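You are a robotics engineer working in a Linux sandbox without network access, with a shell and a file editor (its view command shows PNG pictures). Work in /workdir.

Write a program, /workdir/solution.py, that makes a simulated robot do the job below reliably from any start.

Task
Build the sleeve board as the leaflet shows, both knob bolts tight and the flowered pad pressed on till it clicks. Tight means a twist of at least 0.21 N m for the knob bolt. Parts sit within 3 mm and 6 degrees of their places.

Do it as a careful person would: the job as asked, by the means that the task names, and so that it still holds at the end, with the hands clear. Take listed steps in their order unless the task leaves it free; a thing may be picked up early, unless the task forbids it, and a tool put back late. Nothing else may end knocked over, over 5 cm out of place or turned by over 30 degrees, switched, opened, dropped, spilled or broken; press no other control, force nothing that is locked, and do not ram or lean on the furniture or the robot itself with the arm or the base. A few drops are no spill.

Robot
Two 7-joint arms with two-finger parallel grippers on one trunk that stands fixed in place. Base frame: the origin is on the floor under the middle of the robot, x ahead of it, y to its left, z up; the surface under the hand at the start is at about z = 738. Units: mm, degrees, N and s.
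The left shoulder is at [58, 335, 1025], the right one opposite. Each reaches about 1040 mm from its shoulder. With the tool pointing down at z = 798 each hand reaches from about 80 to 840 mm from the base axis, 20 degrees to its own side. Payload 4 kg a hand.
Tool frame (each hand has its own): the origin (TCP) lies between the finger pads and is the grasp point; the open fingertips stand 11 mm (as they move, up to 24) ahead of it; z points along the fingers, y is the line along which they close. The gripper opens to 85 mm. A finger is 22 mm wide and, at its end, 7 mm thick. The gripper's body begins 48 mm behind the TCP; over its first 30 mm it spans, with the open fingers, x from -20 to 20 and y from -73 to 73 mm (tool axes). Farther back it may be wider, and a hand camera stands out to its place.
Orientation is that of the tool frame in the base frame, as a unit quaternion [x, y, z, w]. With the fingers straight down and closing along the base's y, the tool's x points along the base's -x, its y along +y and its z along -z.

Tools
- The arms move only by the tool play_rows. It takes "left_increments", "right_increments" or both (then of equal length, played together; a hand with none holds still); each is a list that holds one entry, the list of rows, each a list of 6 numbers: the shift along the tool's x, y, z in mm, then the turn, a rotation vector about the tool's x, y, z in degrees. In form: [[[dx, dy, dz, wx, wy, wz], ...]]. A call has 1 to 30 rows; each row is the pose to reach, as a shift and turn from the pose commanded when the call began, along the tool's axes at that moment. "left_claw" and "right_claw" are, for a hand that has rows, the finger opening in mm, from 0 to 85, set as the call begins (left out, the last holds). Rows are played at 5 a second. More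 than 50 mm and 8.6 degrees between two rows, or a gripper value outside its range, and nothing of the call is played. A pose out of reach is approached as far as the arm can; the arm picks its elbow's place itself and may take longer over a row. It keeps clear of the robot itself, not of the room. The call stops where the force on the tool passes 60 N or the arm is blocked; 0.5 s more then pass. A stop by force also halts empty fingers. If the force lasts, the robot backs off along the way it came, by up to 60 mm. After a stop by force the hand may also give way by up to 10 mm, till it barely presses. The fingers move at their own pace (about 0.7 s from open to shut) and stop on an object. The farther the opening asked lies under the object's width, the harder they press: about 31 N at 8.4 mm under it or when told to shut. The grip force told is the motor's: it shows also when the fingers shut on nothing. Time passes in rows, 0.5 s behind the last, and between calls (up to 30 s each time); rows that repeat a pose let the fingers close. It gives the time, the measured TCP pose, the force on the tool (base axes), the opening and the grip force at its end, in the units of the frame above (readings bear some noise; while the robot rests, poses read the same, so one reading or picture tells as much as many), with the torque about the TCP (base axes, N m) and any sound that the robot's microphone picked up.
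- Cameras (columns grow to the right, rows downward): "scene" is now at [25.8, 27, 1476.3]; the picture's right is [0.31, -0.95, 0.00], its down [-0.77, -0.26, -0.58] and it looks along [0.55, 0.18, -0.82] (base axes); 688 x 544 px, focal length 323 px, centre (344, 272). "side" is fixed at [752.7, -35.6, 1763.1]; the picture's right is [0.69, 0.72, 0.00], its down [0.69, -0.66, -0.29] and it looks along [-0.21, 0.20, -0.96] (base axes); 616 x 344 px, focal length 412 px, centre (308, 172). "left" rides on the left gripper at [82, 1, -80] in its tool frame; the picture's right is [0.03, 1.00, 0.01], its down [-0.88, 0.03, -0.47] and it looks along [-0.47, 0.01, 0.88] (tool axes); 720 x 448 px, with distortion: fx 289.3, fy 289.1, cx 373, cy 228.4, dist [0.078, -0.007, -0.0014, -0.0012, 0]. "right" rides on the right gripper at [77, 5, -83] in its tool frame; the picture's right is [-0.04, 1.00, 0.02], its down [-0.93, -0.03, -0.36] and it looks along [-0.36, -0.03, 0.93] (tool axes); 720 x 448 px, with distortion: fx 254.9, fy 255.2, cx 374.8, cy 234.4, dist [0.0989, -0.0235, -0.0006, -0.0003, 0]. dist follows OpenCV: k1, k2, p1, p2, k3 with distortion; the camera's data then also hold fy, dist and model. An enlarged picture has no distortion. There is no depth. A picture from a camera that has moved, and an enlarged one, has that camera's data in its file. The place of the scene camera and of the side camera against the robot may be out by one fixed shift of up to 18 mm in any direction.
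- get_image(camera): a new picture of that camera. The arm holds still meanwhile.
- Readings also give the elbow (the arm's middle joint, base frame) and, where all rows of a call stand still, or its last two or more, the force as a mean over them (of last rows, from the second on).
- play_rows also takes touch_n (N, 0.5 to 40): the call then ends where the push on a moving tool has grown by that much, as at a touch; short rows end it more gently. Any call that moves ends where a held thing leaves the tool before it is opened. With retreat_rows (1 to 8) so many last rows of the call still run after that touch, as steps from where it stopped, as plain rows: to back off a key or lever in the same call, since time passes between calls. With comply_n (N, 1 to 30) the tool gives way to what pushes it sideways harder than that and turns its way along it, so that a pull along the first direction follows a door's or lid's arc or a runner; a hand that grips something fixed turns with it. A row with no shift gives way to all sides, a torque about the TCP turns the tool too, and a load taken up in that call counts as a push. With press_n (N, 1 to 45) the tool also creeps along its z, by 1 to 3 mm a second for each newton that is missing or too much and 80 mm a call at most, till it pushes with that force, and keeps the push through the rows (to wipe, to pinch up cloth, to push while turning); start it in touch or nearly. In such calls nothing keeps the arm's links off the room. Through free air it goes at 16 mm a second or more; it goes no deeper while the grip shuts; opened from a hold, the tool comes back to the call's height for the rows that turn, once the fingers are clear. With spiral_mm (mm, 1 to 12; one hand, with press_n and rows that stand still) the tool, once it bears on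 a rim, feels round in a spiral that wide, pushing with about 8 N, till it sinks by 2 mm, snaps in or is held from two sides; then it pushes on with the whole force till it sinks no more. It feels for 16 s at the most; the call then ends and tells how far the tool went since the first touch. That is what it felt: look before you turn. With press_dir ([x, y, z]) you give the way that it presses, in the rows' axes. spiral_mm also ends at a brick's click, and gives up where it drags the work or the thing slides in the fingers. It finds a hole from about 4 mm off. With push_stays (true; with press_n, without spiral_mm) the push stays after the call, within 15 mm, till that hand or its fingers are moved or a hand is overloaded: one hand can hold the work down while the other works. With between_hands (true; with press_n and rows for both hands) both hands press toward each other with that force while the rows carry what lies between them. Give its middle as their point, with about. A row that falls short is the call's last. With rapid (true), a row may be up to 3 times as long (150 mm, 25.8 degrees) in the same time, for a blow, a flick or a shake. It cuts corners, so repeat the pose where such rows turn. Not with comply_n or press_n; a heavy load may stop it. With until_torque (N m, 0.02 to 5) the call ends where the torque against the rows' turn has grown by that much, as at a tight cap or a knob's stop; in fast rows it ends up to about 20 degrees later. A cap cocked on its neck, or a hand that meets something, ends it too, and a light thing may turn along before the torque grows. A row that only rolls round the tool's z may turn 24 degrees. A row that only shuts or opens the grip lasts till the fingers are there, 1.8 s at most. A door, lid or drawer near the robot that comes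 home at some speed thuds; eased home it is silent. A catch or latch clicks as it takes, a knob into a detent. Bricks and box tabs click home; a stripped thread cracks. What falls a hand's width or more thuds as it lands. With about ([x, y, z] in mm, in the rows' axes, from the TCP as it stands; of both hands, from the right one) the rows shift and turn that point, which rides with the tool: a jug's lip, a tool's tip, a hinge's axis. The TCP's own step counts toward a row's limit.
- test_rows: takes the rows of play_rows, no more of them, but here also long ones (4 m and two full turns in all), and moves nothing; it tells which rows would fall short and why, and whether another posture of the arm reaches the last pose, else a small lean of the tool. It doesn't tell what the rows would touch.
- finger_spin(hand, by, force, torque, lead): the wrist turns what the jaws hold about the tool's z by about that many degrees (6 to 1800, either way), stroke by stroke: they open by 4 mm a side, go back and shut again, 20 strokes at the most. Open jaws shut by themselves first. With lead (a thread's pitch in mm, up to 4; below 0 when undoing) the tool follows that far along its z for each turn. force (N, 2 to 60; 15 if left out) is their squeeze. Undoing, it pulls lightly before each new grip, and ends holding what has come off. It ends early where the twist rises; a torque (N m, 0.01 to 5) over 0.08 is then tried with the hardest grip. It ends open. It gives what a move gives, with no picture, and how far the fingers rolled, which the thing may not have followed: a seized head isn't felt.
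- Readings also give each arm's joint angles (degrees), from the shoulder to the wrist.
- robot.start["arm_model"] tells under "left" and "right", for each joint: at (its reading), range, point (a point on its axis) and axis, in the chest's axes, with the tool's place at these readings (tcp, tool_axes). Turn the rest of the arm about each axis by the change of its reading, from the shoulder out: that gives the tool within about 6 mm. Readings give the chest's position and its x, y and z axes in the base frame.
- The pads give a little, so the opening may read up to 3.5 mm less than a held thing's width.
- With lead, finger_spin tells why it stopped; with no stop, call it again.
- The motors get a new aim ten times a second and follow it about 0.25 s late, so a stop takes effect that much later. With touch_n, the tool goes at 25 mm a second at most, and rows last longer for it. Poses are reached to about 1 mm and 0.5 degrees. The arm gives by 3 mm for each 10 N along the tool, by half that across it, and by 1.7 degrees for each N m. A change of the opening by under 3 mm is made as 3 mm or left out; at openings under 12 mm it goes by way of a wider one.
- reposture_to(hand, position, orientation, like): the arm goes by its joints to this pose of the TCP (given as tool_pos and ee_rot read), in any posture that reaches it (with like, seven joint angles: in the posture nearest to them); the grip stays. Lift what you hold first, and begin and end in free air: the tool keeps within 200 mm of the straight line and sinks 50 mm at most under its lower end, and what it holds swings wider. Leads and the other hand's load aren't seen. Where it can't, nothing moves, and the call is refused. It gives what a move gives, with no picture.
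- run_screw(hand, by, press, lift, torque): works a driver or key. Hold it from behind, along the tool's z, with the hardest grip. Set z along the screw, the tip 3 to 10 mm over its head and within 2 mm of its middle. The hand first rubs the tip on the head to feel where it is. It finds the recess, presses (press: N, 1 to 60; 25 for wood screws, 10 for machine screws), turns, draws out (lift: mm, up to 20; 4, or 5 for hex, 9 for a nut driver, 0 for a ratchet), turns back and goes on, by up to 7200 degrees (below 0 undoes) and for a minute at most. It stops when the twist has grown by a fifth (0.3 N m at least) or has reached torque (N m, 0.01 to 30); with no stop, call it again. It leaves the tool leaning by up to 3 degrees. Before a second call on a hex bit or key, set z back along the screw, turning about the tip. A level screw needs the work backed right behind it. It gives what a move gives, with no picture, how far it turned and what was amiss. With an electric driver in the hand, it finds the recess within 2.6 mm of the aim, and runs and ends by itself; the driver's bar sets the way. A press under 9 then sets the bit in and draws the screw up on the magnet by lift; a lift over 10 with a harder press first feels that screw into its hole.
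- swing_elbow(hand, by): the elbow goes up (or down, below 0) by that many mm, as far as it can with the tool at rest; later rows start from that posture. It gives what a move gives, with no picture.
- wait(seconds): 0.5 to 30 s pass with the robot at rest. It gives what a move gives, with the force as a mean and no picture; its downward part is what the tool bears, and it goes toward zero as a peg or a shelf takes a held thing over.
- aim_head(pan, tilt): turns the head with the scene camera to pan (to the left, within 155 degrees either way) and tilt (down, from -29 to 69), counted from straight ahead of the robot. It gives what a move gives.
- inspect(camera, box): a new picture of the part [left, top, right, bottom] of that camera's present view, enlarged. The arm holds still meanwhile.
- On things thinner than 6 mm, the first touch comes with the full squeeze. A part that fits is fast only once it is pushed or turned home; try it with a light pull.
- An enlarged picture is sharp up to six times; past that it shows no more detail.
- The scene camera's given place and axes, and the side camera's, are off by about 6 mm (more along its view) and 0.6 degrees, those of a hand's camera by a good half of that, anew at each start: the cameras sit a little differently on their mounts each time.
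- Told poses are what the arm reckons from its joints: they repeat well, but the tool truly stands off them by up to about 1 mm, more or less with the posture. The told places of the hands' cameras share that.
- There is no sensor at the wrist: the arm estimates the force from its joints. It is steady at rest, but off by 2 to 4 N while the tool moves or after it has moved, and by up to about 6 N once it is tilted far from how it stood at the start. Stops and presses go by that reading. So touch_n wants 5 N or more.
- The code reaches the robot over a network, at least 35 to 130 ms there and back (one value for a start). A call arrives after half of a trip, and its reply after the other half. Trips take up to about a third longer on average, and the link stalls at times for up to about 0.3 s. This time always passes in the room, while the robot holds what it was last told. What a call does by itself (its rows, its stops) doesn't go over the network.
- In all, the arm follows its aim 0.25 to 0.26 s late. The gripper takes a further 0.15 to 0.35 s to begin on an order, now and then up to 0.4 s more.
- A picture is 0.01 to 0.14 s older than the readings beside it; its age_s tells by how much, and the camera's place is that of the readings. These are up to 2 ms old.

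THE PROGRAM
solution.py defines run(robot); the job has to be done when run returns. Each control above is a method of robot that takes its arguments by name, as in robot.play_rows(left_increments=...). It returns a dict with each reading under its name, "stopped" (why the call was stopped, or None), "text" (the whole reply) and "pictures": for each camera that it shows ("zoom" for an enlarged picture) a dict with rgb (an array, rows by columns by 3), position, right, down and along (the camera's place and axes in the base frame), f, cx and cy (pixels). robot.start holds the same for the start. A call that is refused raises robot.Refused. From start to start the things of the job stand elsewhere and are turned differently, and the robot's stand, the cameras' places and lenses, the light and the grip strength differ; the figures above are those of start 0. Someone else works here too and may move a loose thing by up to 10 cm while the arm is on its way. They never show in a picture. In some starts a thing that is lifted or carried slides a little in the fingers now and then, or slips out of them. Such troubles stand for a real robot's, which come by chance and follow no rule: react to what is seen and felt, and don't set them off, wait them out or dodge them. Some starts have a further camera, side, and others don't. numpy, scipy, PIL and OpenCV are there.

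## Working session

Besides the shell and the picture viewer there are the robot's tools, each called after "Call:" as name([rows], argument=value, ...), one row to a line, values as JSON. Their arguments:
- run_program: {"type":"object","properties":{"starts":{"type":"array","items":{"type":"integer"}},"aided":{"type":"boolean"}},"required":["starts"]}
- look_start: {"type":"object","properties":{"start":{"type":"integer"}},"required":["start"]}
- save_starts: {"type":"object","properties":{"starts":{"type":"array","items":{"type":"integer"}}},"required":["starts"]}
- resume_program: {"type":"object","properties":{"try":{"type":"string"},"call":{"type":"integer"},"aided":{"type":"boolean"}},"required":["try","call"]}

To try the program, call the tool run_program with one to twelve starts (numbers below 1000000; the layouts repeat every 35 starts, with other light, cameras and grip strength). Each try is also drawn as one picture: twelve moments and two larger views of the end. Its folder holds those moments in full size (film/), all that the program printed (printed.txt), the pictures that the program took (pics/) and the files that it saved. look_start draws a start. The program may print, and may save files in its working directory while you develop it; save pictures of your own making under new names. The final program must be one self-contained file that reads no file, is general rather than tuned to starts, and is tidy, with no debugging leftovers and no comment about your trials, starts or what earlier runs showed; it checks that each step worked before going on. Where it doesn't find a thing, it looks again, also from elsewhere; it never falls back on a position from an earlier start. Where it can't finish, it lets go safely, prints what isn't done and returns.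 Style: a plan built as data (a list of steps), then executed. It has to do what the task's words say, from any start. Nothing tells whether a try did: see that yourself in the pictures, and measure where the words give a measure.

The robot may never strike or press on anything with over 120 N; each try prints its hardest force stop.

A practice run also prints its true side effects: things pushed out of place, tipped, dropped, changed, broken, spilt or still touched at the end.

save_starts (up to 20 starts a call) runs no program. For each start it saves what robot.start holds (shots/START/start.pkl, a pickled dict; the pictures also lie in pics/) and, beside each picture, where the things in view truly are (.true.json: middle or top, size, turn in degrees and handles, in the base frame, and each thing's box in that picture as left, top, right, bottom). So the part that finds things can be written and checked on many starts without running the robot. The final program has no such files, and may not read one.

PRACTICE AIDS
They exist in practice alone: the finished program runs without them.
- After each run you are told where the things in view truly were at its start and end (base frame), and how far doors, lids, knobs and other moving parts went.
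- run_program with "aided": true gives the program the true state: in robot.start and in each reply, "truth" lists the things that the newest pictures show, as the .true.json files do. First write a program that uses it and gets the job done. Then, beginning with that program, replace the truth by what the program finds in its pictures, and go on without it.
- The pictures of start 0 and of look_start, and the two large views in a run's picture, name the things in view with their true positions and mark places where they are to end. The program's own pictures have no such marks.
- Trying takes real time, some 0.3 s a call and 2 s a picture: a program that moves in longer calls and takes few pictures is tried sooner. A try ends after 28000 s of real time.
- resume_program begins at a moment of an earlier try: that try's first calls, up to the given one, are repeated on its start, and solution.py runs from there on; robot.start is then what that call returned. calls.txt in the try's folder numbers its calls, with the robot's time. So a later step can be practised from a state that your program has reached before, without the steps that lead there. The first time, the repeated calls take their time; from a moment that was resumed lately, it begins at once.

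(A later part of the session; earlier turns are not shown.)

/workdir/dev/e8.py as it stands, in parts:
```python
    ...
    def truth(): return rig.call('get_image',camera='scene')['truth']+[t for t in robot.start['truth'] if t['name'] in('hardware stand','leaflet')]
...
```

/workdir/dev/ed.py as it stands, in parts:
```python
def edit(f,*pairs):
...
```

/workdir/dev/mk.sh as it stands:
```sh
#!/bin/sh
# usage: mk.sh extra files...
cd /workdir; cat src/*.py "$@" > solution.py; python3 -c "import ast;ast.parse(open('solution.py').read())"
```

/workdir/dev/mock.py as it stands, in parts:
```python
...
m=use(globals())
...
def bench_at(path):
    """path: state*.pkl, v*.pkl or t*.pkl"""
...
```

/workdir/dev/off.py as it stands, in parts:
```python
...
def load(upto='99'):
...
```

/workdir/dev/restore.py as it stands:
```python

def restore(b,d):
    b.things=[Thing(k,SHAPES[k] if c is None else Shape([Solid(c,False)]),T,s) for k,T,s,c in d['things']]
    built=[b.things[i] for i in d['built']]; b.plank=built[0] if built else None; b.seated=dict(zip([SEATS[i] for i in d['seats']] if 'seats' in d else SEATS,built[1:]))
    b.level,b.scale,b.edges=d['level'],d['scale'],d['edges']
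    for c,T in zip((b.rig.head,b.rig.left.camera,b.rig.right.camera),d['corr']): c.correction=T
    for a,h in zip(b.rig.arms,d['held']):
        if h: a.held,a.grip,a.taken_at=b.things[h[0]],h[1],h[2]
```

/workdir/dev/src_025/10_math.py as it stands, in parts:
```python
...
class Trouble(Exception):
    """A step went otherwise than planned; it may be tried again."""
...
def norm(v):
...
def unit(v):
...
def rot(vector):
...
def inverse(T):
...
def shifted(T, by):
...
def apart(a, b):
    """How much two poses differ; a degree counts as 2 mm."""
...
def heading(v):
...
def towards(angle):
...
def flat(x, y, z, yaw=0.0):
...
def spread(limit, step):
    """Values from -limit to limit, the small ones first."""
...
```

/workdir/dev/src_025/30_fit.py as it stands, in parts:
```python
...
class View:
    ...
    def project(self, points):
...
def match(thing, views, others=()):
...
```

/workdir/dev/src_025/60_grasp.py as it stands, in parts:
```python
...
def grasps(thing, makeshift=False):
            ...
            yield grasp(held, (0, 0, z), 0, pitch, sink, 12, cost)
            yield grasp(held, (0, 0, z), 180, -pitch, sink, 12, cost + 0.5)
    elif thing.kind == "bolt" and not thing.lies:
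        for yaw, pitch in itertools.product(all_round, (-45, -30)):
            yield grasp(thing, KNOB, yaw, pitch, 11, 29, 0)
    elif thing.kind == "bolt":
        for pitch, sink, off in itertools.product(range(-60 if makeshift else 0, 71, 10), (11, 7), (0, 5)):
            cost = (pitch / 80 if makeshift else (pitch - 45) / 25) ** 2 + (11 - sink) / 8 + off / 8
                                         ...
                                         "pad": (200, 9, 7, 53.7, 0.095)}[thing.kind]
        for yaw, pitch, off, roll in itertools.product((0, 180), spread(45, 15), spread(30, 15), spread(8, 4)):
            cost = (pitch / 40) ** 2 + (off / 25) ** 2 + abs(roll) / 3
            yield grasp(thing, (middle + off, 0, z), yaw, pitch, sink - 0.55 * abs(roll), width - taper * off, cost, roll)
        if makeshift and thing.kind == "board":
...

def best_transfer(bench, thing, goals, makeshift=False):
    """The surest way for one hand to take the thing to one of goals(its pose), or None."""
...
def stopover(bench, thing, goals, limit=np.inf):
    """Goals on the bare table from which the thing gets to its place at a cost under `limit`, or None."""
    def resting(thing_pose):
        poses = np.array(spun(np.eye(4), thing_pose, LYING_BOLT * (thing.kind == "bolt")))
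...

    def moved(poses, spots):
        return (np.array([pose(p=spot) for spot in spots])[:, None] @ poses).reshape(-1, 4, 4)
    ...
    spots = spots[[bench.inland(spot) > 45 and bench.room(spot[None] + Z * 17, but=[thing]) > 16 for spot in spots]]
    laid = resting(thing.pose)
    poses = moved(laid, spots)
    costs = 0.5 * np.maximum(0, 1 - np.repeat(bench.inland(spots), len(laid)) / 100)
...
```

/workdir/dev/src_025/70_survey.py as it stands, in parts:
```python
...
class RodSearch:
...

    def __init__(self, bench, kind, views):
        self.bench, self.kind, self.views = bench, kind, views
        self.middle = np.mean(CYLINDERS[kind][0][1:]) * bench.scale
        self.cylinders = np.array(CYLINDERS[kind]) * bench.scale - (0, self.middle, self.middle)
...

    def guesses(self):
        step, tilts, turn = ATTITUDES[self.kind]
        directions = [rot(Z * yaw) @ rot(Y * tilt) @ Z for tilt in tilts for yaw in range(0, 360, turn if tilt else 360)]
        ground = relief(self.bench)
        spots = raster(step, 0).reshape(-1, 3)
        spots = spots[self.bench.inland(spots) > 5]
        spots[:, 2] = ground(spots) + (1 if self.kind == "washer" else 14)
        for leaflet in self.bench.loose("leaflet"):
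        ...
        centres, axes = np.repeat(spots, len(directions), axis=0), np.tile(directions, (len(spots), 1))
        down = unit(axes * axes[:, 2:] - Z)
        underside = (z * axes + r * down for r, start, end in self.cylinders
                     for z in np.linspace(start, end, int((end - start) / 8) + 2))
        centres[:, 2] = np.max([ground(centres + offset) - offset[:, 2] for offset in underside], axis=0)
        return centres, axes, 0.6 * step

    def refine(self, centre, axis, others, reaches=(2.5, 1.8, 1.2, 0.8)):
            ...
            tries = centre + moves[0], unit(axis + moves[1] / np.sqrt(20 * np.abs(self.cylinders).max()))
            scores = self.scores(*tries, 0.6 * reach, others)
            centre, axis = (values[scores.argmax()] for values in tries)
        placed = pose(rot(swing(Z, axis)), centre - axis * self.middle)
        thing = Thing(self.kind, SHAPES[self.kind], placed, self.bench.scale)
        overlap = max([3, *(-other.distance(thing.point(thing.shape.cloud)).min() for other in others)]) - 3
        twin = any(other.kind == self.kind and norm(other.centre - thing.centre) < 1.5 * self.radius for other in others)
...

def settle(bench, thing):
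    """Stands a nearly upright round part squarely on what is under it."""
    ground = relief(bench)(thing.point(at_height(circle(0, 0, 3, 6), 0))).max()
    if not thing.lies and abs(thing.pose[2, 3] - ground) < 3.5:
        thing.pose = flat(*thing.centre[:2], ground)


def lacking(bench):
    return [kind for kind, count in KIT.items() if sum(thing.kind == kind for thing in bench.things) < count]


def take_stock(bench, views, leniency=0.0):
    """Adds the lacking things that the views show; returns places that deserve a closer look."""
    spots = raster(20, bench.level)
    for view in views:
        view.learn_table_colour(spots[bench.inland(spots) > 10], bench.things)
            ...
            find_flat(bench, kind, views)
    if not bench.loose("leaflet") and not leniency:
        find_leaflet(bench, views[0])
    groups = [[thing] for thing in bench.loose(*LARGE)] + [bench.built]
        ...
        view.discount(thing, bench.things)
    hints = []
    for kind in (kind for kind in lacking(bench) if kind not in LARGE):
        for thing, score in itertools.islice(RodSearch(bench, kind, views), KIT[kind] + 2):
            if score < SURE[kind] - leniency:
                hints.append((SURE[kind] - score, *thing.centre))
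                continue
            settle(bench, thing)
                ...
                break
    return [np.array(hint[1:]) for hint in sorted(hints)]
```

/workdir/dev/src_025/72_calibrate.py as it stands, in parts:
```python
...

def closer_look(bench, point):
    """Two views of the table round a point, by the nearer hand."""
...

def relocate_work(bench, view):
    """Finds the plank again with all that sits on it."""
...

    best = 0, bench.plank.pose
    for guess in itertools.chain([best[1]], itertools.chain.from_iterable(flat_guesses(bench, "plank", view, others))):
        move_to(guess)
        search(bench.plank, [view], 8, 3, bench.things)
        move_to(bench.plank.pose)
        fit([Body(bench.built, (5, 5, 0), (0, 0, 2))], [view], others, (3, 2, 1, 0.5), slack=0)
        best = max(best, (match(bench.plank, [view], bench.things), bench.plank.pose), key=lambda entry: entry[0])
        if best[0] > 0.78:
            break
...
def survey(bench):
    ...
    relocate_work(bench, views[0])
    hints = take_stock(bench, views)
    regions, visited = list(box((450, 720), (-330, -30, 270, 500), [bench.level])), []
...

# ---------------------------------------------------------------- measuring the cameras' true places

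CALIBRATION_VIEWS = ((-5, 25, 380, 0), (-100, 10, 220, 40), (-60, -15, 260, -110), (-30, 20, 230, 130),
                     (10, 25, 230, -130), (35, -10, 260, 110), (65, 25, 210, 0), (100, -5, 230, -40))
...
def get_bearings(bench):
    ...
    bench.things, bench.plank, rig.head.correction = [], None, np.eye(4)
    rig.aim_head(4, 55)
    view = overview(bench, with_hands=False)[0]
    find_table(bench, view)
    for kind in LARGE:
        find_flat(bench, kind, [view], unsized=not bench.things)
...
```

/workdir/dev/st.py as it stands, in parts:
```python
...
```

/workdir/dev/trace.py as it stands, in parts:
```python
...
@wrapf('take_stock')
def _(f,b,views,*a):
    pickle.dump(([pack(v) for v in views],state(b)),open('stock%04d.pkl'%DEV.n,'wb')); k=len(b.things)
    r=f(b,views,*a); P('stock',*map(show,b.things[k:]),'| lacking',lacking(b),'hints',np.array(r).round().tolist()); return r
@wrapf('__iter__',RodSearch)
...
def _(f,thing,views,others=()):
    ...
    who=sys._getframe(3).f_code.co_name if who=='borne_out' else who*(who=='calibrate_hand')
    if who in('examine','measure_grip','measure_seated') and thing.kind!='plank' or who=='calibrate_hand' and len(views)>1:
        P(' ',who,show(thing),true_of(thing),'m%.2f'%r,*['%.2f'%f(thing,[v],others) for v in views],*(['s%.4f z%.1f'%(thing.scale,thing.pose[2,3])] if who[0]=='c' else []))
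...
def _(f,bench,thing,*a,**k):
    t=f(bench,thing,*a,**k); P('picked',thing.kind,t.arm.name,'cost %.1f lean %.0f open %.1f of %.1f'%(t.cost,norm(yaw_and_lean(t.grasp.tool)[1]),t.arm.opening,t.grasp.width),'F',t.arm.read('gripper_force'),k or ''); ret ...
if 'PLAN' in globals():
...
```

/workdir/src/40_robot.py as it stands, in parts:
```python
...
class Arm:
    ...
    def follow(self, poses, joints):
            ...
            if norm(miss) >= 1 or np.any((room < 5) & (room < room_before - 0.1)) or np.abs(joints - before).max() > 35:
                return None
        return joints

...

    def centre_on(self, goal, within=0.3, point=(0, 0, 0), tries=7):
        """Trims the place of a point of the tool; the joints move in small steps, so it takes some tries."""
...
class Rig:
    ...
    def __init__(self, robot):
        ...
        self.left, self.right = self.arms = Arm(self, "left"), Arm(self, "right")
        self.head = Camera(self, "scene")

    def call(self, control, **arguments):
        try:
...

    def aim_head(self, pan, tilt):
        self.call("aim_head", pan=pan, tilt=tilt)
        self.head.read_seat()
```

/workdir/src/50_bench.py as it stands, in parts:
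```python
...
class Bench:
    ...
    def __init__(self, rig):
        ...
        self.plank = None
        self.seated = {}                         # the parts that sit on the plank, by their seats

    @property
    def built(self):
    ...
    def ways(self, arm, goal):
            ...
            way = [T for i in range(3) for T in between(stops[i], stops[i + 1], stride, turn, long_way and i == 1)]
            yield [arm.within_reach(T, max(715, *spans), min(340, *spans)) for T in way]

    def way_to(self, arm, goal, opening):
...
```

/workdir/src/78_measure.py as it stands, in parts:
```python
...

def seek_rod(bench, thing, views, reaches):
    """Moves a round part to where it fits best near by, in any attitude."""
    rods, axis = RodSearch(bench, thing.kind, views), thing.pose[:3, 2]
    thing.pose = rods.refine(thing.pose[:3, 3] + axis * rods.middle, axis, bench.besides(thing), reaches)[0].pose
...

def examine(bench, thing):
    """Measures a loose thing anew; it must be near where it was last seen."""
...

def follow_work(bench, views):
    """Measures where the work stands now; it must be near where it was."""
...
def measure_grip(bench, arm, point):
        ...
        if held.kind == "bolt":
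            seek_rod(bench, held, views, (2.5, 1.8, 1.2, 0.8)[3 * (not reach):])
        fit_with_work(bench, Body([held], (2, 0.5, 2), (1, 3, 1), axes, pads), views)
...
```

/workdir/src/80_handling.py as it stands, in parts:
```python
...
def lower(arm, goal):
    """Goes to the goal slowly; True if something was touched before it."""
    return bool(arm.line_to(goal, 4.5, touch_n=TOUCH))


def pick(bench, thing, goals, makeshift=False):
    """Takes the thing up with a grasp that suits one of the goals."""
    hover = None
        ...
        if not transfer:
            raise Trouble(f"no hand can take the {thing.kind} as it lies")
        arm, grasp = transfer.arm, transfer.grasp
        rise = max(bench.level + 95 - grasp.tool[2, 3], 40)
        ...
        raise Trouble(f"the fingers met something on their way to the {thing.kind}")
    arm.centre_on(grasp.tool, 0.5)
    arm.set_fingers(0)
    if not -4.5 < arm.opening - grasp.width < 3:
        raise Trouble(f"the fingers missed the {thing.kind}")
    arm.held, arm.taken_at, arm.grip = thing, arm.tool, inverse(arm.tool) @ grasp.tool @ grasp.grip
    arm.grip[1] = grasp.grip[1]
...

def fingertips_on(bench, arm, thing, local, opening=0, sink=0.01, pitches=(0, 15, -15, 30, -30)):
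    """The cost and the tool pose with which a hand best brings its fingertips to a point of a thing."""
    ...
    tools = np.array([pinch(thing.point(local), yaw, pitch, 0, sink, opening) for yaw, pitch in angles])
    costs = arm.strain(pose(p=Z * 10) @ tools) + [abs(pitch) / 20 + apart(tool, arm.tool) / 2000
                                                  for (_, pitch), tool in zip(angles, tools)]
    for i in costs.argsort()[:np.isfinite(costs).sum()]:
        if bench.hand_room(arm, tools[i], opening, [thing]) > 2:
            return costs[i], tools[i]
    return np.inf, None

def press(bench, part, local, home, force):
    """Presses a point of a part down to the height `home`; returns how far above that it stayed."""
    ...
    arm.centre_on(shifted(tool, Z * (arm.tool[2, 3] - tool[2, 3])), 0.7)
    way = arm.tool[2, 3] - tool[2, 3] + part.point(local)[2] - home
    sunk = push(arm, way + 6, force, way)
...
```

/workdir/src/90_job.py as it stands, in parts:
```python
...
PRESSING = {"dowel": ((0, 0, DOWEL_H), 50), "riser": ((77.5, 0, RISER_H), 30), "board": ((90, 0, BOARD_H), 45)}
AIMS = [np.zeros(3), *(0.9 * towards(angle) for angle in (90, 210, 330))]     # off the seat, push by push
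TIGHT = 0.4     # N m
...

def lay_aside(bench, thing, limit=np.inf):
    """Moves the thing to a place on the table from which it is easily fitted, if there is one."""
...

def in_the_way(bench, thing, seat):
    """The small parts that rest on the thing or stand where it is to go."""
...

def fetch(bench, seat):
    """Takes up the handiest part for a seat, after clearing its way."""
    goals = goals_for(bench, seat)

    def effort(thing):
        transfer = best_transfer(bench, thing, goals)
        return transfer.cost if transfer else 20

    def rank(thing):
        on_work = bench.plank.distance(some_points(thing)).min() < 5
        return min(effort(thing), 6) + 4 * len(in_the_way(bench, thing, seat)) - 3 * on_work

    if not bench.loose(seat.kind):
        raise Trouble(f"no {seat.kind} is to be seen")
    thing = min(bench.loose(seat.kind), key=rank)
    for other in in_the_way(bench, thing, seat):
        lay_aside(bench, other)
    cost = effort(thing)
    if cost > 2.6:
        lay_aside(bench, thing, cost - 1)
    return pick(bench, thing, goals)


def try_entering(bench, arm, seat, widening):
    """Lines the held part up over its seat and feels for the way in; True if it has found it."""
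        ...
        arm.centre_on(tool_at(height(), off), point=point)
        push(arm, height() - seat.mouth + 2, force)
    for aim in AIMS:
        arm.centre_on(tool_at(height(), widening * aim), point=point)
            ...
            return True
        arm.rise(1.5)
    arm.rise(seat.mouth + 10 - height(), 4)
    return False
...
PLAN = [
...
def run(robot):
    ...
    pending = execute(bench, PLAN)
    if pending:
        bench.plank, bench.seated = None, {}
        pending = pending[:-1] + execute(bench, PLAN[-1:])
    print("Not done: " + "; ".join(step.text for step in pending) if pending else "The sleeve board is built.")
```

```bash
cd /workdir && cp -r src dev/src_026 && cat dev/ed.py && cat > /tmp/e.py <<'E'
from ed import edit
edit('src/50_bench.py',
('''            yield [arm.within_reach(T, max(715, *spans), min(340, *spans)) for T in way]
''','''            way = [arm.within_reach(T, max(715, *spans), min(340, *spans)) for T in way]
            yield [T for a, b in zip([start, *way], way) for T in between(a, b, 46, 8.3)]
'''),
('''        self.seated = {}                         # the parts that sit on the plank, by their seats
''','''        self.seated = {}                         # the parts that sit on the plank, by their seats
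        self.mistaken = []                       # places where a thing was believed to be, and was not
'''))
edit('src/40_robot.py',
('''    def centre_on(self''','''    def back_off(self, height):
        """Rises till the load is off and the tool has truly come up by this much."""
        goal = self.tool[2, 3] + height
        for _ in range(6):
            if self.tool[2, 3] < goal:
                self.rise(1.2)

    def centre_on(self'''),
('''        self.head = Camera(self, "scene")
''','''        self.head = Camera(self, "scene")
        self.gazes = itertools.cycle(((4, 55), (16, 51), (-9, 58)))
'''),
('''    def aim_head(self, pan, tilt):
''','''    def face_table(self):
        """Turns the head to the table, a little differently each time."""
        pan, tilt = next(self.gazes)
'''))
edit('src/60_grasp.py',
('''            yield grasp(held, (0, 0, z), 180, -pitch, sink, 12, cost + 0.5)
''','''            yield grasp(held, (0, 0, z), 180, -pitch, sink, 12, cost + 0.5)
        for pitch, off, way in itertools.product(spread(45, 15), spread(8, 8), (1, -1) if makeshift else ()):
            beside = thing.local(thing.centre + off * unit(np.cross(Z, thing.pose[:3, 2])))
            cost = 1 + abs(off) / 8 + (pitch / 60) ** 2
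            yield grasp(thing, beside, 90 * way, pitch, 4, DOWEL_H, cost, way * (thing.tilt - 90))
'''),
('''        for yaw, pitch, off, roll in itertools.product((0, 180), spread(45, 15), spread(30, 15), spread(8, 4)):
            cost = (pitch / 40) ** 2 + (off / 25) ** 2 + abs(roll) / 3
''','''        offs = spread(30, 15) + [-90, -60, 60, 85, 105] * (makeshift and thing.kind == "pad")
        for yaw, pitch, off, roll in itertools.product((0, 180), spread(45, 15), offs, spread(8, 4)):
            cost = (pitch / 40) ** 2 + min((off / 25) ** 2, 1.2 + abs(off) / 80) + abs(roll) / 3
'''))
edit('src/70_survey.py',
('''    def __init__(self, bench, kind, views):
        self.bench, self.kind, self.views = bench, kind, views
''','''    def __init__(self, bench, kind, views, held=False):
        self.bench, self.kind, self.views, self.held = bench, kind, views, held
        self.ground = relief(bench)
'''),
('''    def guesses(self):
''','''    def resting_heights(self, centres, axes):
        """For each guess, the height of its centre at which it touches what is under it."""
        down = unit(axes * axes[:, 2:] - Z)
        underside = [(z, r) for r, start, end in self.cylinders for z in np.linspace(start, end, int((end - start) / 8) + 2)]
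        offsets = (z * axes + r * down for z, r in [(self.cylinders[0, 1], 0), *underside])
        return np.max([self.ground(centres + offset) - offset[:, 2] for offset in offsets], axis=0)

    def guesses(self):
'''),
('''        ground = relief(self.bench)
        spots = raster(step''','''        spots = raster(step'''),
('spots[:, 2] = ground(spots)','spots[:, 2] = self.ground(spots)'),
(('''        down = unit(axes * axes[:, 2:] - Z)
        underside = (z''','''        return centres, axes, 0.6'''),'''        centres[:, 2] = self.resting_heights(centres, axes)
'''),
('''            scores = self.scores(*tries, 0.6 * reach, others)
''','''            scores = self.scores(*tries, 0.6 * reach, others)
            if not self.held:
                float_ = tries[0][:, 2] - self.resting_heights(*tries)
                scores -= 0.04 * np.maximum(-float_ - 1.5, 0) + 0.015 * np.clip(float_ - 3, 0, 12)
'''.replace('float_','gaps')),
(('def settle(','def lacking'),'''def settle(bench, thing):
    """Sets a round part squarely on level ground, if it nearly rests so; True then."""
    tilt = {"bolt": LYING_BOLT, "dowel": 90}.get(thing.kind, 0) * thing.lies
    ends = np.array([(0, 0, 0), Z * thing.shape.high[2]])
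    square = thing.at(spun(thing.pose, thing.pose, tilt)[0])
    square.pose[:3, 3] += thing.centre - square.centre
    ground = relief(bench)(square.point(ends)[:, None] + at_height(circle(0, 0, 2, 6), 0)).max()
    square.pose[2, 3] += ground - square.point(thing.shape.cloud)[:, 2].min()
    nearly = np.abs(square.point(ends) - thing.point(ends))[:, 2].max() < (5.5 if thing.lies else 3.5)
    if nearly:
        thing.pose = square.pose
    return nearly


'''),
(('def take_stock(','    spots = raster(20'),'''def take_stock(bench, views, trusting=True):
    """Adds the lacking things that the views clearly show; returns the doubtful ones, the likeliest first."""
'''),
('''    if not bench.loose("leaflet") and not leniency:
''','''    if trusting and not bench.loose("leaflet"):
'''),
('''            if score < SURE[kind] - leniency:
                hints.append((SURE[kind] - score, *thing.centre))
''','''            if score < SURE[kind] or not trusting or any(norm(thing.centre - spot) < 25 for spot in bench.mistaken):
                doubts[thing] = SURE[kind] - score
'''),
('    hints = []\n','    doubts = {}\n'),
('    return [np.array(hint[1:]) for hint in sorted(hints)]','    return sorted(doubts, key=doubts.get)'))
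edit('src/72_calibrate.py',
(('def closer_look','def relocate_work'),'''def closer_looks(bench, point, distance):
    """Takes the nearer hand's camera to two sides of a point, and yields it there."""
    arm = bench.rig.nearest(point)
    bench.rest(bench.rig.other(arm))
    for turns in ((-35, -10, -70), (35, 10, 70)):
        if any(go_looking(bench, arm, point, (turn, 35, distance, -0.38 * distance * np.sign(turn))) for turn in turns):
            yield arm.camera


def resolve(bench, doubtful):
    """Looks at doubtful things from near by, and adds those that are really there."""
    for thing in doubtful:
        if thing.kind in lacking(bench):
            points = some_points(thing)
            views = [camera.look(points, 35) for camera in closer_looks(bench, thing.centre, 220)]
            if views and bench.rig.head.sees(points):
                views.append(bench.rig.head.look(points, 35))
            if len(views) > 1 and locate(bench, thing, views) and bench.room(thing.centre[None], table=False) > -0.5:
                bench.things.append(thing)


'''),
('''        move_to(guess)
''','''        if guess[:3, 0] @ before[:3, 0] < 0:     # its two ends look alike
            continue
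        move_to(guess)
'''),
('''    best = 0, bench.plank.pose
    for guess in itertools.chain([best[1]],''','''    before = bench.plank.pose
    best = 0, before
    for guess in itertools.chain([before],'''),
('''        best = max(best, (match(bench.plank, [view], bench.things), bench.plank.pose), key=lambda entry: entry[0])
''','''        quality = np.mean([match(part, [view], bench.things) for part in (bench.plank, bench.deck)])
        best = max(best, (quality, bench.plank.pose), key=lambda entry: entry[0])
'''),
(('    hints = take_stock(bench, views)','''

# ---------------------------------------------------------------- measuring the cameras'''),'''    resolve(bench, take_stock(bench, views))
    for region in box((450, 720), (-330, -30, 270, 500), [bench.level]):
        if set(lacking(bench)) - {"stand"} and bench.inland(region) > -60:
            area = region + box((-150, 150), (-150, 150), [0])
            views = [camera.mosaic(area, (2, 2)) for camera in closer_looks(bench, region, 290)]
            resolve(bench, take_stock(bench, views, trusting=False)[:2] if views else [])
'''),
('rig.aim_head(4, 55)','rig.face_table()'),
('''    view = overview(bench, with_hands=False)[0]
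    find_table(bench, view)
''','''    view = overview(bench, with_hands=False)[0]
'''))
edit('src/78_measure.py',
('''def seek_rod(bench, thing, views, reaches):''','''def seek_rod(bench, thing, views, reaches, held=False):'''),
('RodSearch(bench, thing.kind, views), thing','RodSearch(bench, thing.kind, views, held), thing'),
('[3 * (not reach):])','[3 * (not reach):], held=True)'),
(('def examine(','def follow_work'),'''def locate(bench, thing, views):
    """Measures a loose thing anew near where it was last seen; False if it is not there."""
    if thing.shape.is_round:
        seek_rod(bench, thing, views, (5, 4, 3) * thing.lies + (2.5, 1.8, 1.2, 0.8))
    rolling = 20 * (thing.kind == "bolt")
    if settle(bench, thing) if thing.shape.is_round else thing.tilt < 1:
        search(thing, views, 3 if thing.shape.is_round else 6, 6, bench.things)
        body = Body([thing], (4, 4, 0.1), (rolling * thing.lies, 0, 3), rot(Z * heading(thing.pose[:3, 2])))
    else:
        body = Body([thing], (3, 3, 3), (4, 4, 3 + rolling), thing.pose[:3, :3])
    fit([body], views, bench.things, (2.5, 1.5, 1, 0.6, 0.4))
    return borne_out(bench, thing, views)


def examine(bench, thing):
    believed = thing.centre
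    if not locate(bench, thing, views_of(bench, some_points(thing), 30)):
        bench.mistaken.append(believed)
        raise Trouble(f"the {thing.kind} is not where it was seen")


'''))
edit('src/80_handling.py',
('''    return bool(arm.line_to(goal, 4.5, touch_n=TOUCH))
''','''    free = arm.force[2]
    for _ in range(3):     # the force reading wanders, so a stop with no load behind it does not count
        if not arm.line_to(goal, 4.5, touch_n=TOUCH):
            return False
        if arm.force[2] > free + 4:
            break
    return True
'''),
('''    """Takes the thing up with a grasp that suits one of the goals."""''','''    """Takes the thing up with a grasp that suits one of the goals; None if a close look leaves none."""'''),
('''            raise Trouble(f"no hand can take the {thing.kind} as it lies")
''','''            return None
'''),
('''    arm.centre_on(grasp.tool, 0.5)
    arm.set_fingers(0)
''','''    arm.centre_on(grasp.tool, 0.5)
    if bench.hand_room(arm, grasp.tool, grasp.width, [thing]) < 0.5:     # a thin thing: feel for the ground
        push(arm, 5, 3)
    arm.set_fingers(0)
'''),
(('def press(bench','    way = arm.tool'),'''def point_at(bench, thing, local, onward=(0, 0, 0)):
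    """Brings shut fingers just over a point of a thing; returns the arm and the tool's pose at the touch."""
    cost, tool, arm = min(((*fingertips_on(bench, arm, thing, local, onward=onward), arm) for arm in bench.rig.arms),
                          key=lambda choice: choice[0])
    if np.isinf(cost):
        raise Trouble(f"no hand reaches the {thing.kind} to press on it")
    bench.rest(bench.rig.other(arm))
    bench.travel(arm, arm.within_reach(shifted(tool, Z * 25)))
    arm.set_fingers(0)
    if lower(arm, shifted(tool, Z * 3)):
        arm.shift(Z * 5)
    arm.centre_on(shifted(tool, Z * (arm.tool[2, 3] - tool[2, 3])), 0.7)
    return arm, tool


def drag(bench, thing, local, by):
    """Draws a flat thing over the table with the fingertips on a point of its top."""
    arm = point_at(bench, thing, local, by)[0]
    push(arm, 10, 4)
    arm.shift(-arm.give() @ Z * 7)
    arm.shift(by, 4)
    arm.rise(30)
    thing.pose = shifted(thing.pose, by)
    search(thing, views_of(bench, some_points(thing), 40), 24, 18, bench.things)


def press(bench, part, local, home, force):
    """Presses a point of a part down to the height `home`; returns how far above that it stayed."""
    arm, tool = point_at(bench, part, local)
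'''),
('sink=0.01, pitches=(0, 15, -15, 30, -30)):','sink=0.01, pitches=(0, 15, -15, 30, -30), onward=(0, 0, 0)):'),
('''    costs = arm.strain(pose(p=Z * 10) @ tools) + [abs(pitch) / 20 + apart(tool, arm.tool) / 2000
                                                  for (_, pitch), tool in zip(angles, tools)]
''','''    costs = np.maximum(arm.strain(pose(p=Z * 10) @ tools), arm.strain(pose(p=onward) @ tools))
    costs += [abs(pitch) / 20 + apart(tool, arm.tool) / 2000 for (_, pitch), tool in zip(angles, tools)]
'''),
('''        if bench.hand_room(arm, tools[i], opening, [thing]) > 2:
''','''        if all(bench.hand_room(arm, tool, opening, [thing]) > 2 for tool in (tools[i], shifted(tools[i], onward))):
'''))
edit('src/90_job.py',
(('def lay_aside(','def in_the_way'),'''def effort(bench, thing, seat):
    transfer = best_transfer(bench, thing, goals_for(bench, seat))
    return transfer.cost if transfer else np.inf


def lay_aside(bench, thing, limit=np.inf):
    """Sets out to move the thing to where it is fitted with less effort than `limit`; False if it cannot be."""
    seat = next(seat for seat in SEATS if seat.kind == thing.kind and seat not in bench.seated)
    goals = stopover(bench, thing, goals_for(bench, seat), limit)
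    transfer = goals and pick(bench, thing, goals, makeshift=True)
    if transfer:
        set_down(bench, transfer.arm, transfer.goal @ inverse(transfer.arm.grip))
    return bool(goals)


def draw_clear(bench, thing):
    """Draws a flat part that is hemmed in to where it has more room; False if it cannot be."""
    def room(by):
        points = thing.point(thing.shape.cloud[::3]) + by
        return min(bench.room(points, but=[thing], table=False), bench.inland(points).min())

    if thing.kind not in DRAGGING:
        return False
    moves = [length * towards(angle) for length in (45, 70) for angle in range(0, 360, 20)]
    moves = [by for by in moves if all(room(by * share) > min(room(0) - 1, 8) for share in (0.2, 0.4, 0.7))]
    by = max(moves, key=lambda by: room(by) - 0.1 * norm(by), default=0)
    if room(by) < room(0) + 10:
        return False
    drag(bench, thing, DRAGGING[thing.kind], by)
    return True


'''),
('AIMS = [','DRAGGING = {"board": (133, 0, BOARD_H), "pad": (200, 0, PAD_H)}\nAIMS = ['),
(('def fetch(','def try_entering'),'''def fetch(bench, seat):
    """Takes up the handiest part for a seat, after clearing its way and moving it to hand."""
    def rank(thing):
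        on_work = bench.plank.distance(some_points(thing)).min() < 5
        return min(effort(bench, thing, seat), 6) + 4 * len(in_the_way(bench, thing, seat)) - 3 * on_work

    if not bench.loose(seat.kind):
        raise Trouble(f"no {seat.kind} is to be seen")
    for _ in range(8):
        thing = min(bench.loose(seat.kind), key=rank)
        if any(lay_aside(bench, other) for other in in_the_way(bench, thing, seat)):
            continue
        cost = effort(bench, thing, seat)
        if cost > 2.6 and lay_aside(bench, thing, cost - 1):
            continue
        if np.isinf(cost) and not draw_clear(bench, thing):
            break
        transfer = pick(bench, thing, goals_for(bench, seat))
        if transfer:
            return transfer
    raise Trouble(f"no hand can take the {seat.kind} as it lies")


'''),
('''        push(arm, height() - seat.mouth + 2, force)
''','''        depth = height() - seat.mouth + 2
        if push(arm, depth, force) < depth - 0.5:
            arm.back_off(0.7)
'''),
('        arm.rise(1.5)\n','        arm.back_off(0.7)\n'),
(('    if pending:\n        bench.plank','    print("Not done'),'''    if pending:
        try:
            clear_hands(bench)
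            pending = pending[:-1]
        except MISHAPS as mishap:
            print(f"{PLAN[-1].text}: {mishap}")
'''))
E
dev/py /tmp/e.py; sed -i "s/if who in('examine',/if who in('locate',/; s/^    t=f(bench,thing,\*a,\*\*k); P('picked'/    t=f(bench,thing,*a,**k)\n    if not t: P('nopick',thing.kind); return t\n    P('picked'/; s/^def _(f,b,views,\*a):/def _(f,b,views,*a,**kw):/; s/r=f(b,views,\*a); P('stock',\*map(show,b.things\[k:\]),'| lacking',lacking(b),'hints',np.array(r).round().tolist())/r=f(b,views,*a,**kw); P('stock',*map(show,b.things[k:]),'| lacking',lacking(b),len(r))/" dev/trace.py; grep -n "examine" dev/*.py | cut -c1-150
```

```text
def edit(f,*pairs):
    f='/workdir/'+f; s=open(f).read()
    for a,b in pairs:
        if isinstance(a,tuple): a=s[s.index(a[0]):s.index(a[1],s.index(a[0])) if a[1] else None]
        assert a in s,(f,a[:60]); s=s.replace(a,b)
    open(f,'w').write(s)
dev/sum.py:13:        elif w[0] in('examine','measure_grip','measure_seated','calibrate_hand'): o.append({'e':'e','c':'c'}.get(w[0][0]) or w[0][8]); o
dev/why.py:15:    b,_,d=bench_at(p); m.examine=lambda *a:0
```

```bash
cd /workdir && cat > /tmp/e.py <<'E'
from ed import edit
edit('src/60_grasp.py',
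('def best_transfer(','''def laid_level(thing, ground):
    """The thing as it would rest on level ground of that height."""
    tilt = {"bolt": LYING_BOLT, "dowel": 90}.get(thing.kind, 0) * thing.lies
    level = thing.at(spun(thing.pose, thing.pose, tilt)[0])
    level.pose[:3, 3] += thing.centre - level.centre
    level.pose[2, 3] += ground - level.point(thing.shape.cloud)[:, 2].min()
    return level


def best_transfer('''),
(('    def resting(thing_pose):','    def moved('),''),
('''    laid = resting(thing.pose)
''','''    level = laid_level(thing, 0.5)
    laid = np.array([flat(0, 0, 0, yaw) @ shifted(level.pose, -level.centre * (1, 1, 0)) for yaw in range(0, 360, 15)])
'''),
('''            if thing.kind == "bolt":
                return spun(poses[i], thing_pose, LYING_BOLT,''','''            if level.lies:
                return spun(poses[i], thing_pose, level.tilt,'''))
edit('src/70_survey.py',
(('    tilt = {"bolt": LYING_BOLT','def lacking'),'''    ends = np.array([(0, 0, 0), Z * thing.shape.high[2]])
    level = laid_level(thing, relief(bench)(thing.point(ends)[:, None] + at_height(circle(0, 0, 2, 6), 0)).max())
    nearly = np.abs(level.point(ends) - thing.point(ends))[:, 2].max() < (5.5 if thing.lies else 3.5)
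    if nearly:
        thing.pose = level.pose
    return nearly


'''))
edit('dev/sum.py',("in('examine',","in('locate',"),("{'e':'e',","{'l':'e',"))
E
dev/py /tmp/e.py; cat dev/smoke.py dev/sum.py; cat > /tmp/a.py <<'E'
from mock import *
import re,time
for r in sorted(glob.glob('/workdir/runs/02[56]*')):
    for l in open(r+'/log.txt'):
        x=re.match(r'\[(\d+)\]\s+examine (bolt|dowel)\[(.*?)\] y\S+ t(\S+)\s+m(\S+)',l)
        if x and float(x[4])>20:
            b,vs,d=bench_at(r[14:]+'/v%04d.pkl'%int(x[1])); c=np.array(x[3].split(),float)
            t=min(b.loose(x[2]),key=lambda t:norm(t.centre-c)); c0=t.centre; t0=time.time()
            ok=locate(b,t,vs)
            print(r[-3:],x[1],x[2],'old m',x[5],'t',x[4],'new m%.2f t%.1f'%(match(t,vs,b.things),t.tilt),'vs old',(t.centre-c).round(1),'vs survey',(t.centre-c0).round(1),'%.1fs'%(time.time()-t0))
E
dev/py /tmp/a.py
```

```text
"""runs all code paths against a blind mock robot"""
import sys,os; sys.path.insert(0,'/workdir/dev'); os.makedirs('/tmp/smoke',exist_ok=True); os.chdir('/tmp/smoke')
from mock import *
n=int(sys.argv[1]) if sys.argv[1:] else 1
def setup(b):
    if not b.plank:
        m.from_truth(b,[t for f in glob.glob(f'/workdir/shots/{n}/pics/*.true.json') for t in json.load(open(f))['things']])
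        find_table(b,View(b.rig.robot.start['pictures']['scene'],np.eye(4),1,[]))
m.PLAN[0].action=m.PLAN[1].action=m.survey=setup; m.match=lambda *a:0.7
for f in('truth','trace'): exec(compile(open(f'/workdir/dev/{f}.py').read(),f,'exec'),m.__dict__)
m.DEV.keep=False; _push=m.push; m.push=lambda a,d,f,h=np.inf:min(_push(a,d,f,h),h)
m.run(Mock(n)); m.recover(m.DEV.bench)
"""one compact line per step"""
import sys,re,glob
for d in sorted(glob.glob(f'/workdir/runs/{sys.argv[1]}*')):
    print('==',d.split('/')[-1]); o=[]; lo=int(sys.argv[2]) if sys.argv[2:] else 0; hi=int(sys.argv[3]) if sys.argv[3:] else 99; k=0
    def flush():
        if o and lo<=k<=hi: print(' '.join(o)[:900])
        o.clear()
    for l in open(d+'/log.txt'):
        m=re.match(r'\[(\d+)\] +(.*)',l)
        if not m: continue
        n,l=m.groups(); w=l.split(); f=lambda s:[float(x) for x in re.findall(r'-?\d+\.?\d*',s)]
        if w[0]=='STEP': flush(); k=int(w[1]); o.append(f'{w[1]}@{n}')
        elif w[0] in('locate','measure_grip','measure_seated','calibrate_hand'): o.append({'l':'e','c':'c'}.get(w[0][0]) or w[0][8]); o[-1]+=re.search(r' m(\d\.\d\d)',l).group(1).replace('0.','').replace('1.00','99')
        elif w[0]=='picked': o.append(('~' if 'makeshift' in l else '')+w[1][:3]+w[2][0].upper()+w[4]+'/'+w[6])
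        elif w[0]=='grip':
            v=f(l); a=max(map(abs,v[:3])); r=max(map(abs,v[3:5]));
            if a>1.5: o.append('(d%.0f)'%a)
        elif w[0]=='push':
            st=re.findall(r'\S+,\S+,(\S+):\S+,\S+,(\S+)',l); v=f(l); o.append('p%.0f/%.0f:%dN'%(max(-float(s[0]) for s in st),v[0],max(float(s[1]) for s in st)) if st else 'p?')
        elif w[0]=='pressed': o.append('='+w[1])
        elif w[0]=='seated': v=f(l); o.append('%s%.1f,%.1f'%('' if w[1]=='True' else 'NO',(v[0]**2+v[1]**2)**.5,v[2]))
        elif w[0]=='!' and 'finger_spin' in l: o.append('spin'+(re.search(r'rolled: (\S+?)\.',l) or [0,'?'])[1]+('T' if 'torque asked' in l else '!' if 'topped' in l else ''))
        elif w[0]=='!': o.append('!'+l[13:70])
        elif w[0]=='stock': o.append('stock'+l[l.index('lacking')+8:l.index('hints')].strip())
        elif w[0] in('TROUBLE','CRASH','NOWAY','END'): o.append(f'[{n}]'+l)
    flush()
105 499 bolt old m 0.60 t 82.8 new m0.59 t82.2 vs old [-1.7 -0.   2.1] vs survey [-1.8  0.2 -0.2] 0.7s
105 564 bolt old m 0.62 t 81.5 new m0.55 t82.3 vs old [-1.7  0.1  5.5] vs survey [-0.7  0.6  2.5] 0.8s
106 497 bolt old m 0.62 t 82.3 new m0.58 t82.2 vs old [ 0.3 -0.2  2.4] vs survey [ 1.  -1.2  0.5] 0.8s
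106 649 bolt old m 0.67 t 81.1 new m0.70 t82.2 vs old [-0.6  0.2  2.2] vs survey [1.1 2.4 0.7] 0.8s
107 489 bolt old m 0.71 t 83.0 new m0.80 t82.2 vs old [-0.7 -0.3  1.2] vs survey [-0.9 -0.7 -0.1] 0.6s
107 546 bolt old m 0.90 t 82.3 new m0.91 t82.2 vs old [0.1 0.1 0.4] vs survey [ 0.8 -0.1  0.7] 0.9s
107 562 bolt old m 0.79 t 82.2 new m0.81 t82.2 vs old [-0.  -0.1  2.4] vs survey [ 0.3  1.5 -0.5] 0.6s
114 503 bolt old m 0.87 t 82.0 new m0.86 t82.2 vs old [0.7 0.4 1.5] vs survey [ 0.1  1.2 -0.5] 0.8s
114 546 bolt old m 0.59 t 85.1 new m0.71 t82.1 vs old [-1.   1.4  1.2] vs survey [-0.1  1.5 -0. ] 0.6s
114 606 bolt old m 0.90 t 82.2 new m0.91 t82.3 vs old [ 0.2 -0.2  0.8] vs survey [ 2.  -1.5  0. ] 0.7s
114 619 bolt old m 0.81 t 82.0 new m0.79 t82.2 vs old [-0.1 -0.1  1.6] vs survey [ 3.2  1.3 -0.8] 0.7s
108 108 dowel old m 0.90 t 88.1 new m0.88 t88.2 vs old [ 0.1  0.  -0.2] vs survey [-2.8  0.3  1.1] 0.4s
108 574 bolt old m 0.46 t 79.5 new m0.72 t82.2 vs old [-1.5 -0.1  8.2] vs survey [-2.  -0.7  4.4] 0.8s
108 658 bolt old m 0.59 t 82.2 new m0.65 t82.2 vs old [ 3.7 -4.8  8.2] vs survey [0.  0.4 4.1] 0.7s
108 701 bolt old m 0.61 t 82.6 new m0.63 t82.2 vs old [ 0.6 -0.9  1.6] vs survey [ 1.  -0.2 -0.6] 0.7s
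108 714 bolt old m 0.73 t 82.7 new m0.52 t82.3 vs old [-1.2 -2.8  7.8] vs survey [-3.4 -7.  -1. ] 0.5s
109 518 bolt old m 0.83 t 77.5 new m0.57 t82.2 vs old [-0.  -0.   2.5] vs survey [-2.4 -0.7  4.9] 0.7s
109 577 bolt old m 0.61 t 84.9 new m0.63 t82.2 vs old [-0.2 -0.8  0.9] vs survey [ 0.2 -0.8  2.4] 0.8s
112 500 bolt old m 0.64 t 82.0 new m0.77 t82.2 vs old [-0.3 -0.2  1.5] vs survey [ 0.4  0.1 -0. ] 0.8s
112 572 bolt old m 0.78 t 80.7 new m0.78 t82.2 vs old [0.  0.  1.1] vs survey [-1.1  1.7  0.2] 0.8s
112 588 bolt old m 0.74 t 82.3 new m0.57 t82.2 vs old [ 1.  -0.9  1.4] vs survey [ 1.6  0.1 -1.8] 0.7s
119 539 bolt old m 0.29 t 72.2 new m0.78 t82.2 vs old [ 1.3  2.9 24.5] vs survey [-0.7  1.1 -1.1] 0.5s
119 585 bolt old m 0.52 t 73.4 new m0.78 t82.3 vs old [-2.4  0.3 20. ] vs survey [-0.9  0.9 -1. ] 0.8s
119 631 bolt old m 0.62 t 79.7 new m0.79 t82.2 vs old [-0.7 -0.   3.1] vs survey [-0.5  0.  -0.5] 0.8s
119 696 bolt old m 0.66 t 82.3 new m0.65 t82.2 vs old [0.2 0.1 1. ] vs survey [ 1.6 -1.  -0.6] 0.6s
119 1158 bolt old m 0.62 t 83.9 new m0.64 t82.2 vs old [ 0.6 -0.1  1.2] vs survey [ 1.5 -0.7 -0.9] 0.6s
122 360 dowel old m 0.30 t 68.3 new m0.30 t41.9 vs old [ 5.3 -2.6 -0.5] vs survey [-1.1  8.4 -3.9] 0.6s
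122 405 dowel old m 0.28 t 24.7 new m0.27 t24.4 vs old [ 0.2 -0.2 -0.5] vs survey [10.3  0.5 -1. ] 0.6s
122 451 dowel old m 0.28 t 26.3 new m0.25 t29.5 vs old [-0.  -1.4  1.7] vs survey [10.1 -1.2  1.3] 0.6s
122 496 dowel old m 0.28 t 24.5 new m0.26 t30.4 vs old [-0.1 -1.7  2.1] vs survey [ 9.9 -1.1  1.5] 0.6s
122 542 dowel old m 0.18 t 113.1 new m0.20 t31.8 vs old [  2.3  20.2 -12.7] vs survey [ 7.1 17.  -9.9] 0.6s
122 588 dowel old m 0.13 t 46.6 new m0.20 t31.7 vs old [12.4  6.3 -0.1] vs survey [ 6.2 15.1 -7.1] 0.6s
122 634 dowel old m 0.26 t 25.8 new m0.30 t26.2 vs old [-0.1 -0.   0.7] vs survey [10.4 -0.2  1.8] 0.6s
125 593 bolt old m 0.70 t 81.3 new m0.75 t82.2 vs old [-1.1 -0.2  4. ] vs survey [2.9 0.7 0.6] 0.7s
125 652 bolt old m 0.76 t 83.3 new m0.74 t82.3 vs old [-0.2  0.1  0.3] vs survey [-2.5  1.2 -0.5] 0.8s
```

```bash
cd /workdir && cat > /tmp/e.py <<'E'
from ed import edit
edit('src/70_survey.py',
('''    level = laid_level(thing, relief(bench)(thing.point(ends)[:, None] + at_height(circle(0, 0, 2, 6), 0)).max())
    nearly = np.abs(level.point(ends) - thing.point(ends))[:, 2].max() < (5.5 if thing.lies else 3.5)
''','''    ground = relief(bench)(thing.point(ends)[:, None] + at_height(circle(0, 0, 2, 6), 0)).max(1)
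    level = laid_level(thing, ground[0])
    off = np.abs(level.point(ends) - thing.point(ends))[:, 2].max()
    nearly = off < 5.5 and np.ptp(ground) < 1 if thing.lies else off < 3.5
'''))
edit('dev/sum.py',(":l.index('hints')]",":]"))
E
dev/py /tmp/e.py; grep -n "def draw" -A8 dev/off.py; cat > /tmp/a.py <<'E'
from mock import *
rows=[]
for r,c in (('026_start108/v0714.pkl',(578,-184,755)),('026_start112/v0588.pkl',(550,-329,746)),('025_start105/v0564.pkl',(433,12,745))):
    b,vs,d=bench_at(r); t=min(b.loose('bolt'),key=lambda t:norm(t.centre-c)); locate(b,t,vs); ims=[]
    for v in (vs+vs)[:3]:
        im=v.rgb.copy()
        for x,y in v.project(v.contour(t,b.things)[0]): im[int(round(y)),int(round(x))]=(0,255,0)
        p=v.project(t.point(t.shape.cloud)); lo,hi=p.min(0),p.max(0); s=max(hi-lo)+20; c0=(lo+hi)/2; k=400/s
        ims.append(cv2.warpAffine(im[...,::-1],np.array([[k,0,200-k*c0[0]],[0,k,200-k*c0[1]]]),(400,400)))
    rows.append(np.hstack(ims))
cv2.imwrite('/tmp/o.png',np.vstack(rows))
E
dev/py /tmp/a.py
```

```text
20:def draw(v,things,k=1,col=(0,255,0)):
21-    import cv2
22-    im=cv2.resize(np.clip(v.rgb,0,255).astype(np.uint8),None,fx=k,fy=k,interpolation=cv2.INTER_CUBIC)
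23-    for t in things:
24-        for a,b in (v.project(v.contour(t,things)[0])+.5)*k-.5: im[int(round(b)),int(round(a))]=col
25-    return im[:,:,::-1].copy()
26-def unpack(m,d,corr=None):
27-    import cv2
28-    d=dict(d); d['rgb']=cv2.imdecode(d['rgb'],1)
```

View /tmp/o.png

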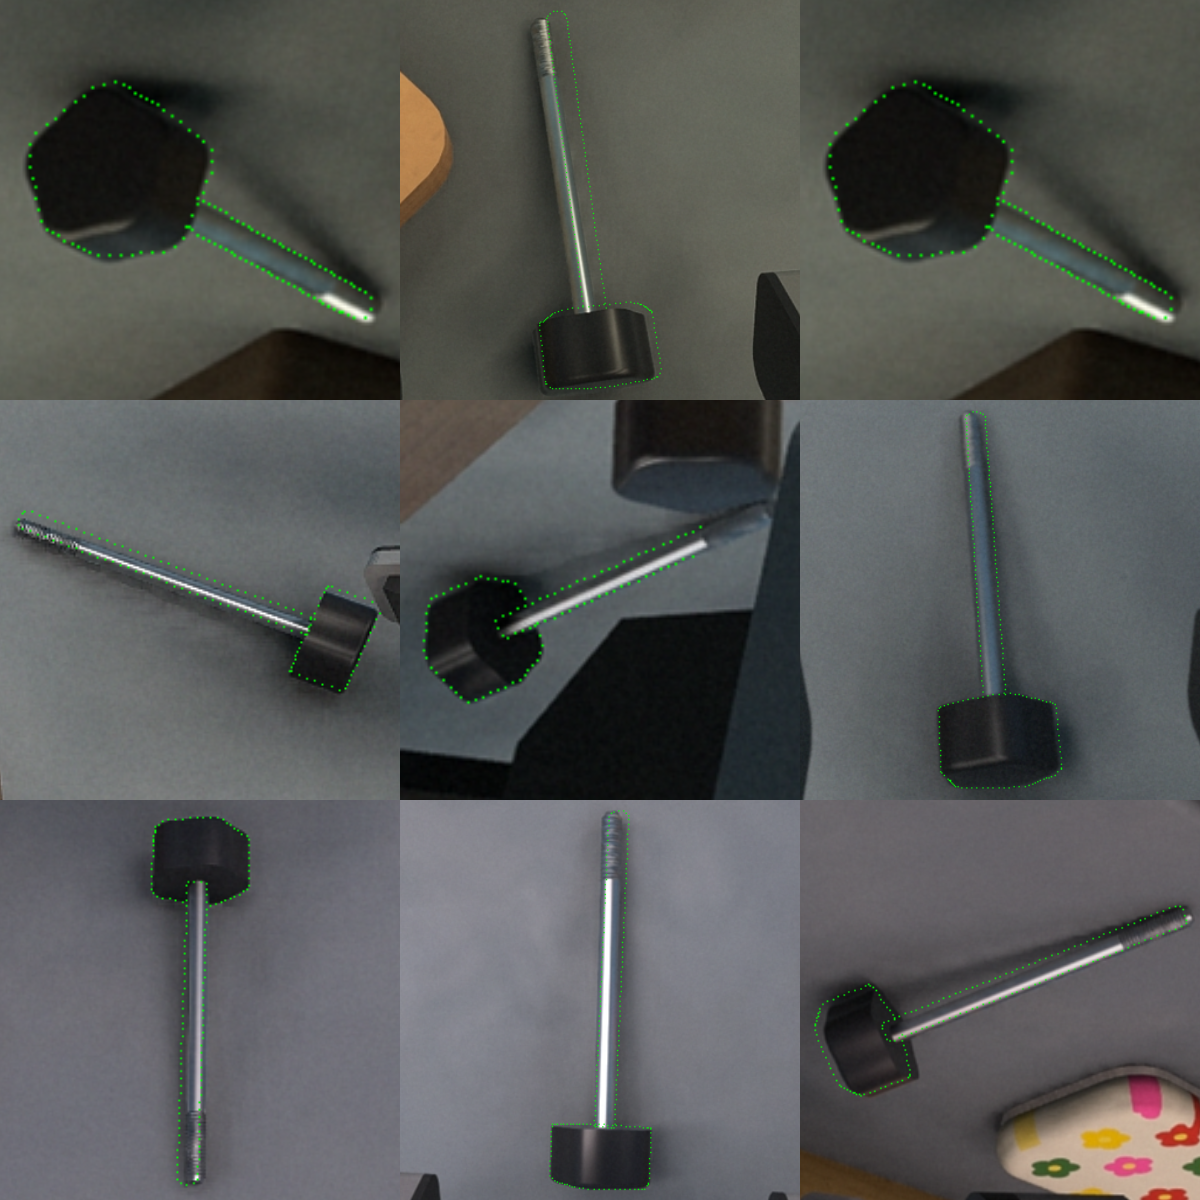

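```bash
cd /workdir && python3 dev/smoke.py 4 | tail -3; grep -c . /tmp/smoke/log.txt; grep "CRASH\|NOWAY\|TROUBLE" /tmp/smoke/log.txt | head; cat > dev/res.py <<'E'
"""usage: res.py RUN/statefile body.py -> builds solution.py with the state embedded"""
import sys,pickle,base64,os,glob
d=pickle.load(open(sorted(glob.glob('/workdir/runs/'+sys.argv[1]))[0],'rb'))
if isinstance(d,tuple): d=d[1]
open('/tmp/st.py','w').write("\nimport base64\nST=pickle.loads(base64.b64decode(%r))\ndef start(robot):\n    b=Bench(Rig(robot)); restore(b,ST); return b\n"%base64.b64encode(pickle.dumps(d)))
os.system('/workdir/dev/mk.sh dev/truth.py dev/trace.py dev/restore.py /tmp/st.py '+sys.argv[2])
E
cat > /tmp/x.py <<'E'

def run(robot):
    b=start(robot); pad=b.loose('pad')[0]; P(show(pad)); P('effort',effort(b,pad,PAD))
    P(draw_clear(b,pad),show(pad),[a.force for a in b.rig.arms])
    examine(b,pad)
    print(execute(b,PLAN[13:]))
E
python3 dev/res.py '026_start109/state0858*' /tmp/x.py
```

```text
The sleeve board is built.
146
```

Call:
resume_program(try="026_start109", call=858)

```text
start 109: the program ran to its end; ended at 1566 s after 108 calls; force stops 0; side effects: none; picture: runs/027_start109/film.png
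truly, at the start (base frame, mm): base plank middle [543.0, 140.0, 750.0], turned -101.0 degrees; riser block middle [637.0, 470.0, 771.0], turned 167.0 degrees; tapered board middle [693.0, 156.0, 753.0], turned -90.0 degrees; dowel middle [476.0, -297.0, 761.0], turned 157.0 degrees; dowel middle [412.0, -120.0, 761.0], turned -164.0 degrees; dowel middle [702.0, -85.0, 761.0], turned 65.0 degrees; dowel middle [391.0, 25.0, 761.0], turned 16.0 degrees; washer middle [540.0, -126.0, 784.0], turned -105.0 degrees; washer middle [529.0, -194.0, 784.0], turned 67.0 degrees; flowered pad middle [470.0, 283.0, 750.0], turned 79.0 degrees; knob bolt middle [749.0, -153.0, 751.0], turned 4.0 degrees; knob bolt middle [609.0, -108.0, 777.0], turned -9.0 degrees; hardware stand middle [535.0, -160.0, 765.0], turned -99.0 degrees
truly, at the end (base frame, mm): base plank middle [540.0, 141.0, 750.0], turned -100.0 degrees; riser block middle [554.0, 222.0, 788.0], turned -101.0 degrees; tapered board middle [539.0, 141.0, 830.0], turned -101.0 degrees; dowel middle [544.0, 165.0, 811.0], turned 81.0 degrees; washer middle [567.0, 287.0, 835.0], turned -96.0 degrees; washer middle [555.0, 229.0, 835.0], turned 74.0 degrees; flowered pad middle [528.0, 83.0, 843.0], turned -101.0 degrees; knob bolt middle [556.0, 229.0, 800.0], turned 110.0 degrees; knob bolt middle [566.0, 287.0, 800.0], turned 113.0 degrees
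[]
```

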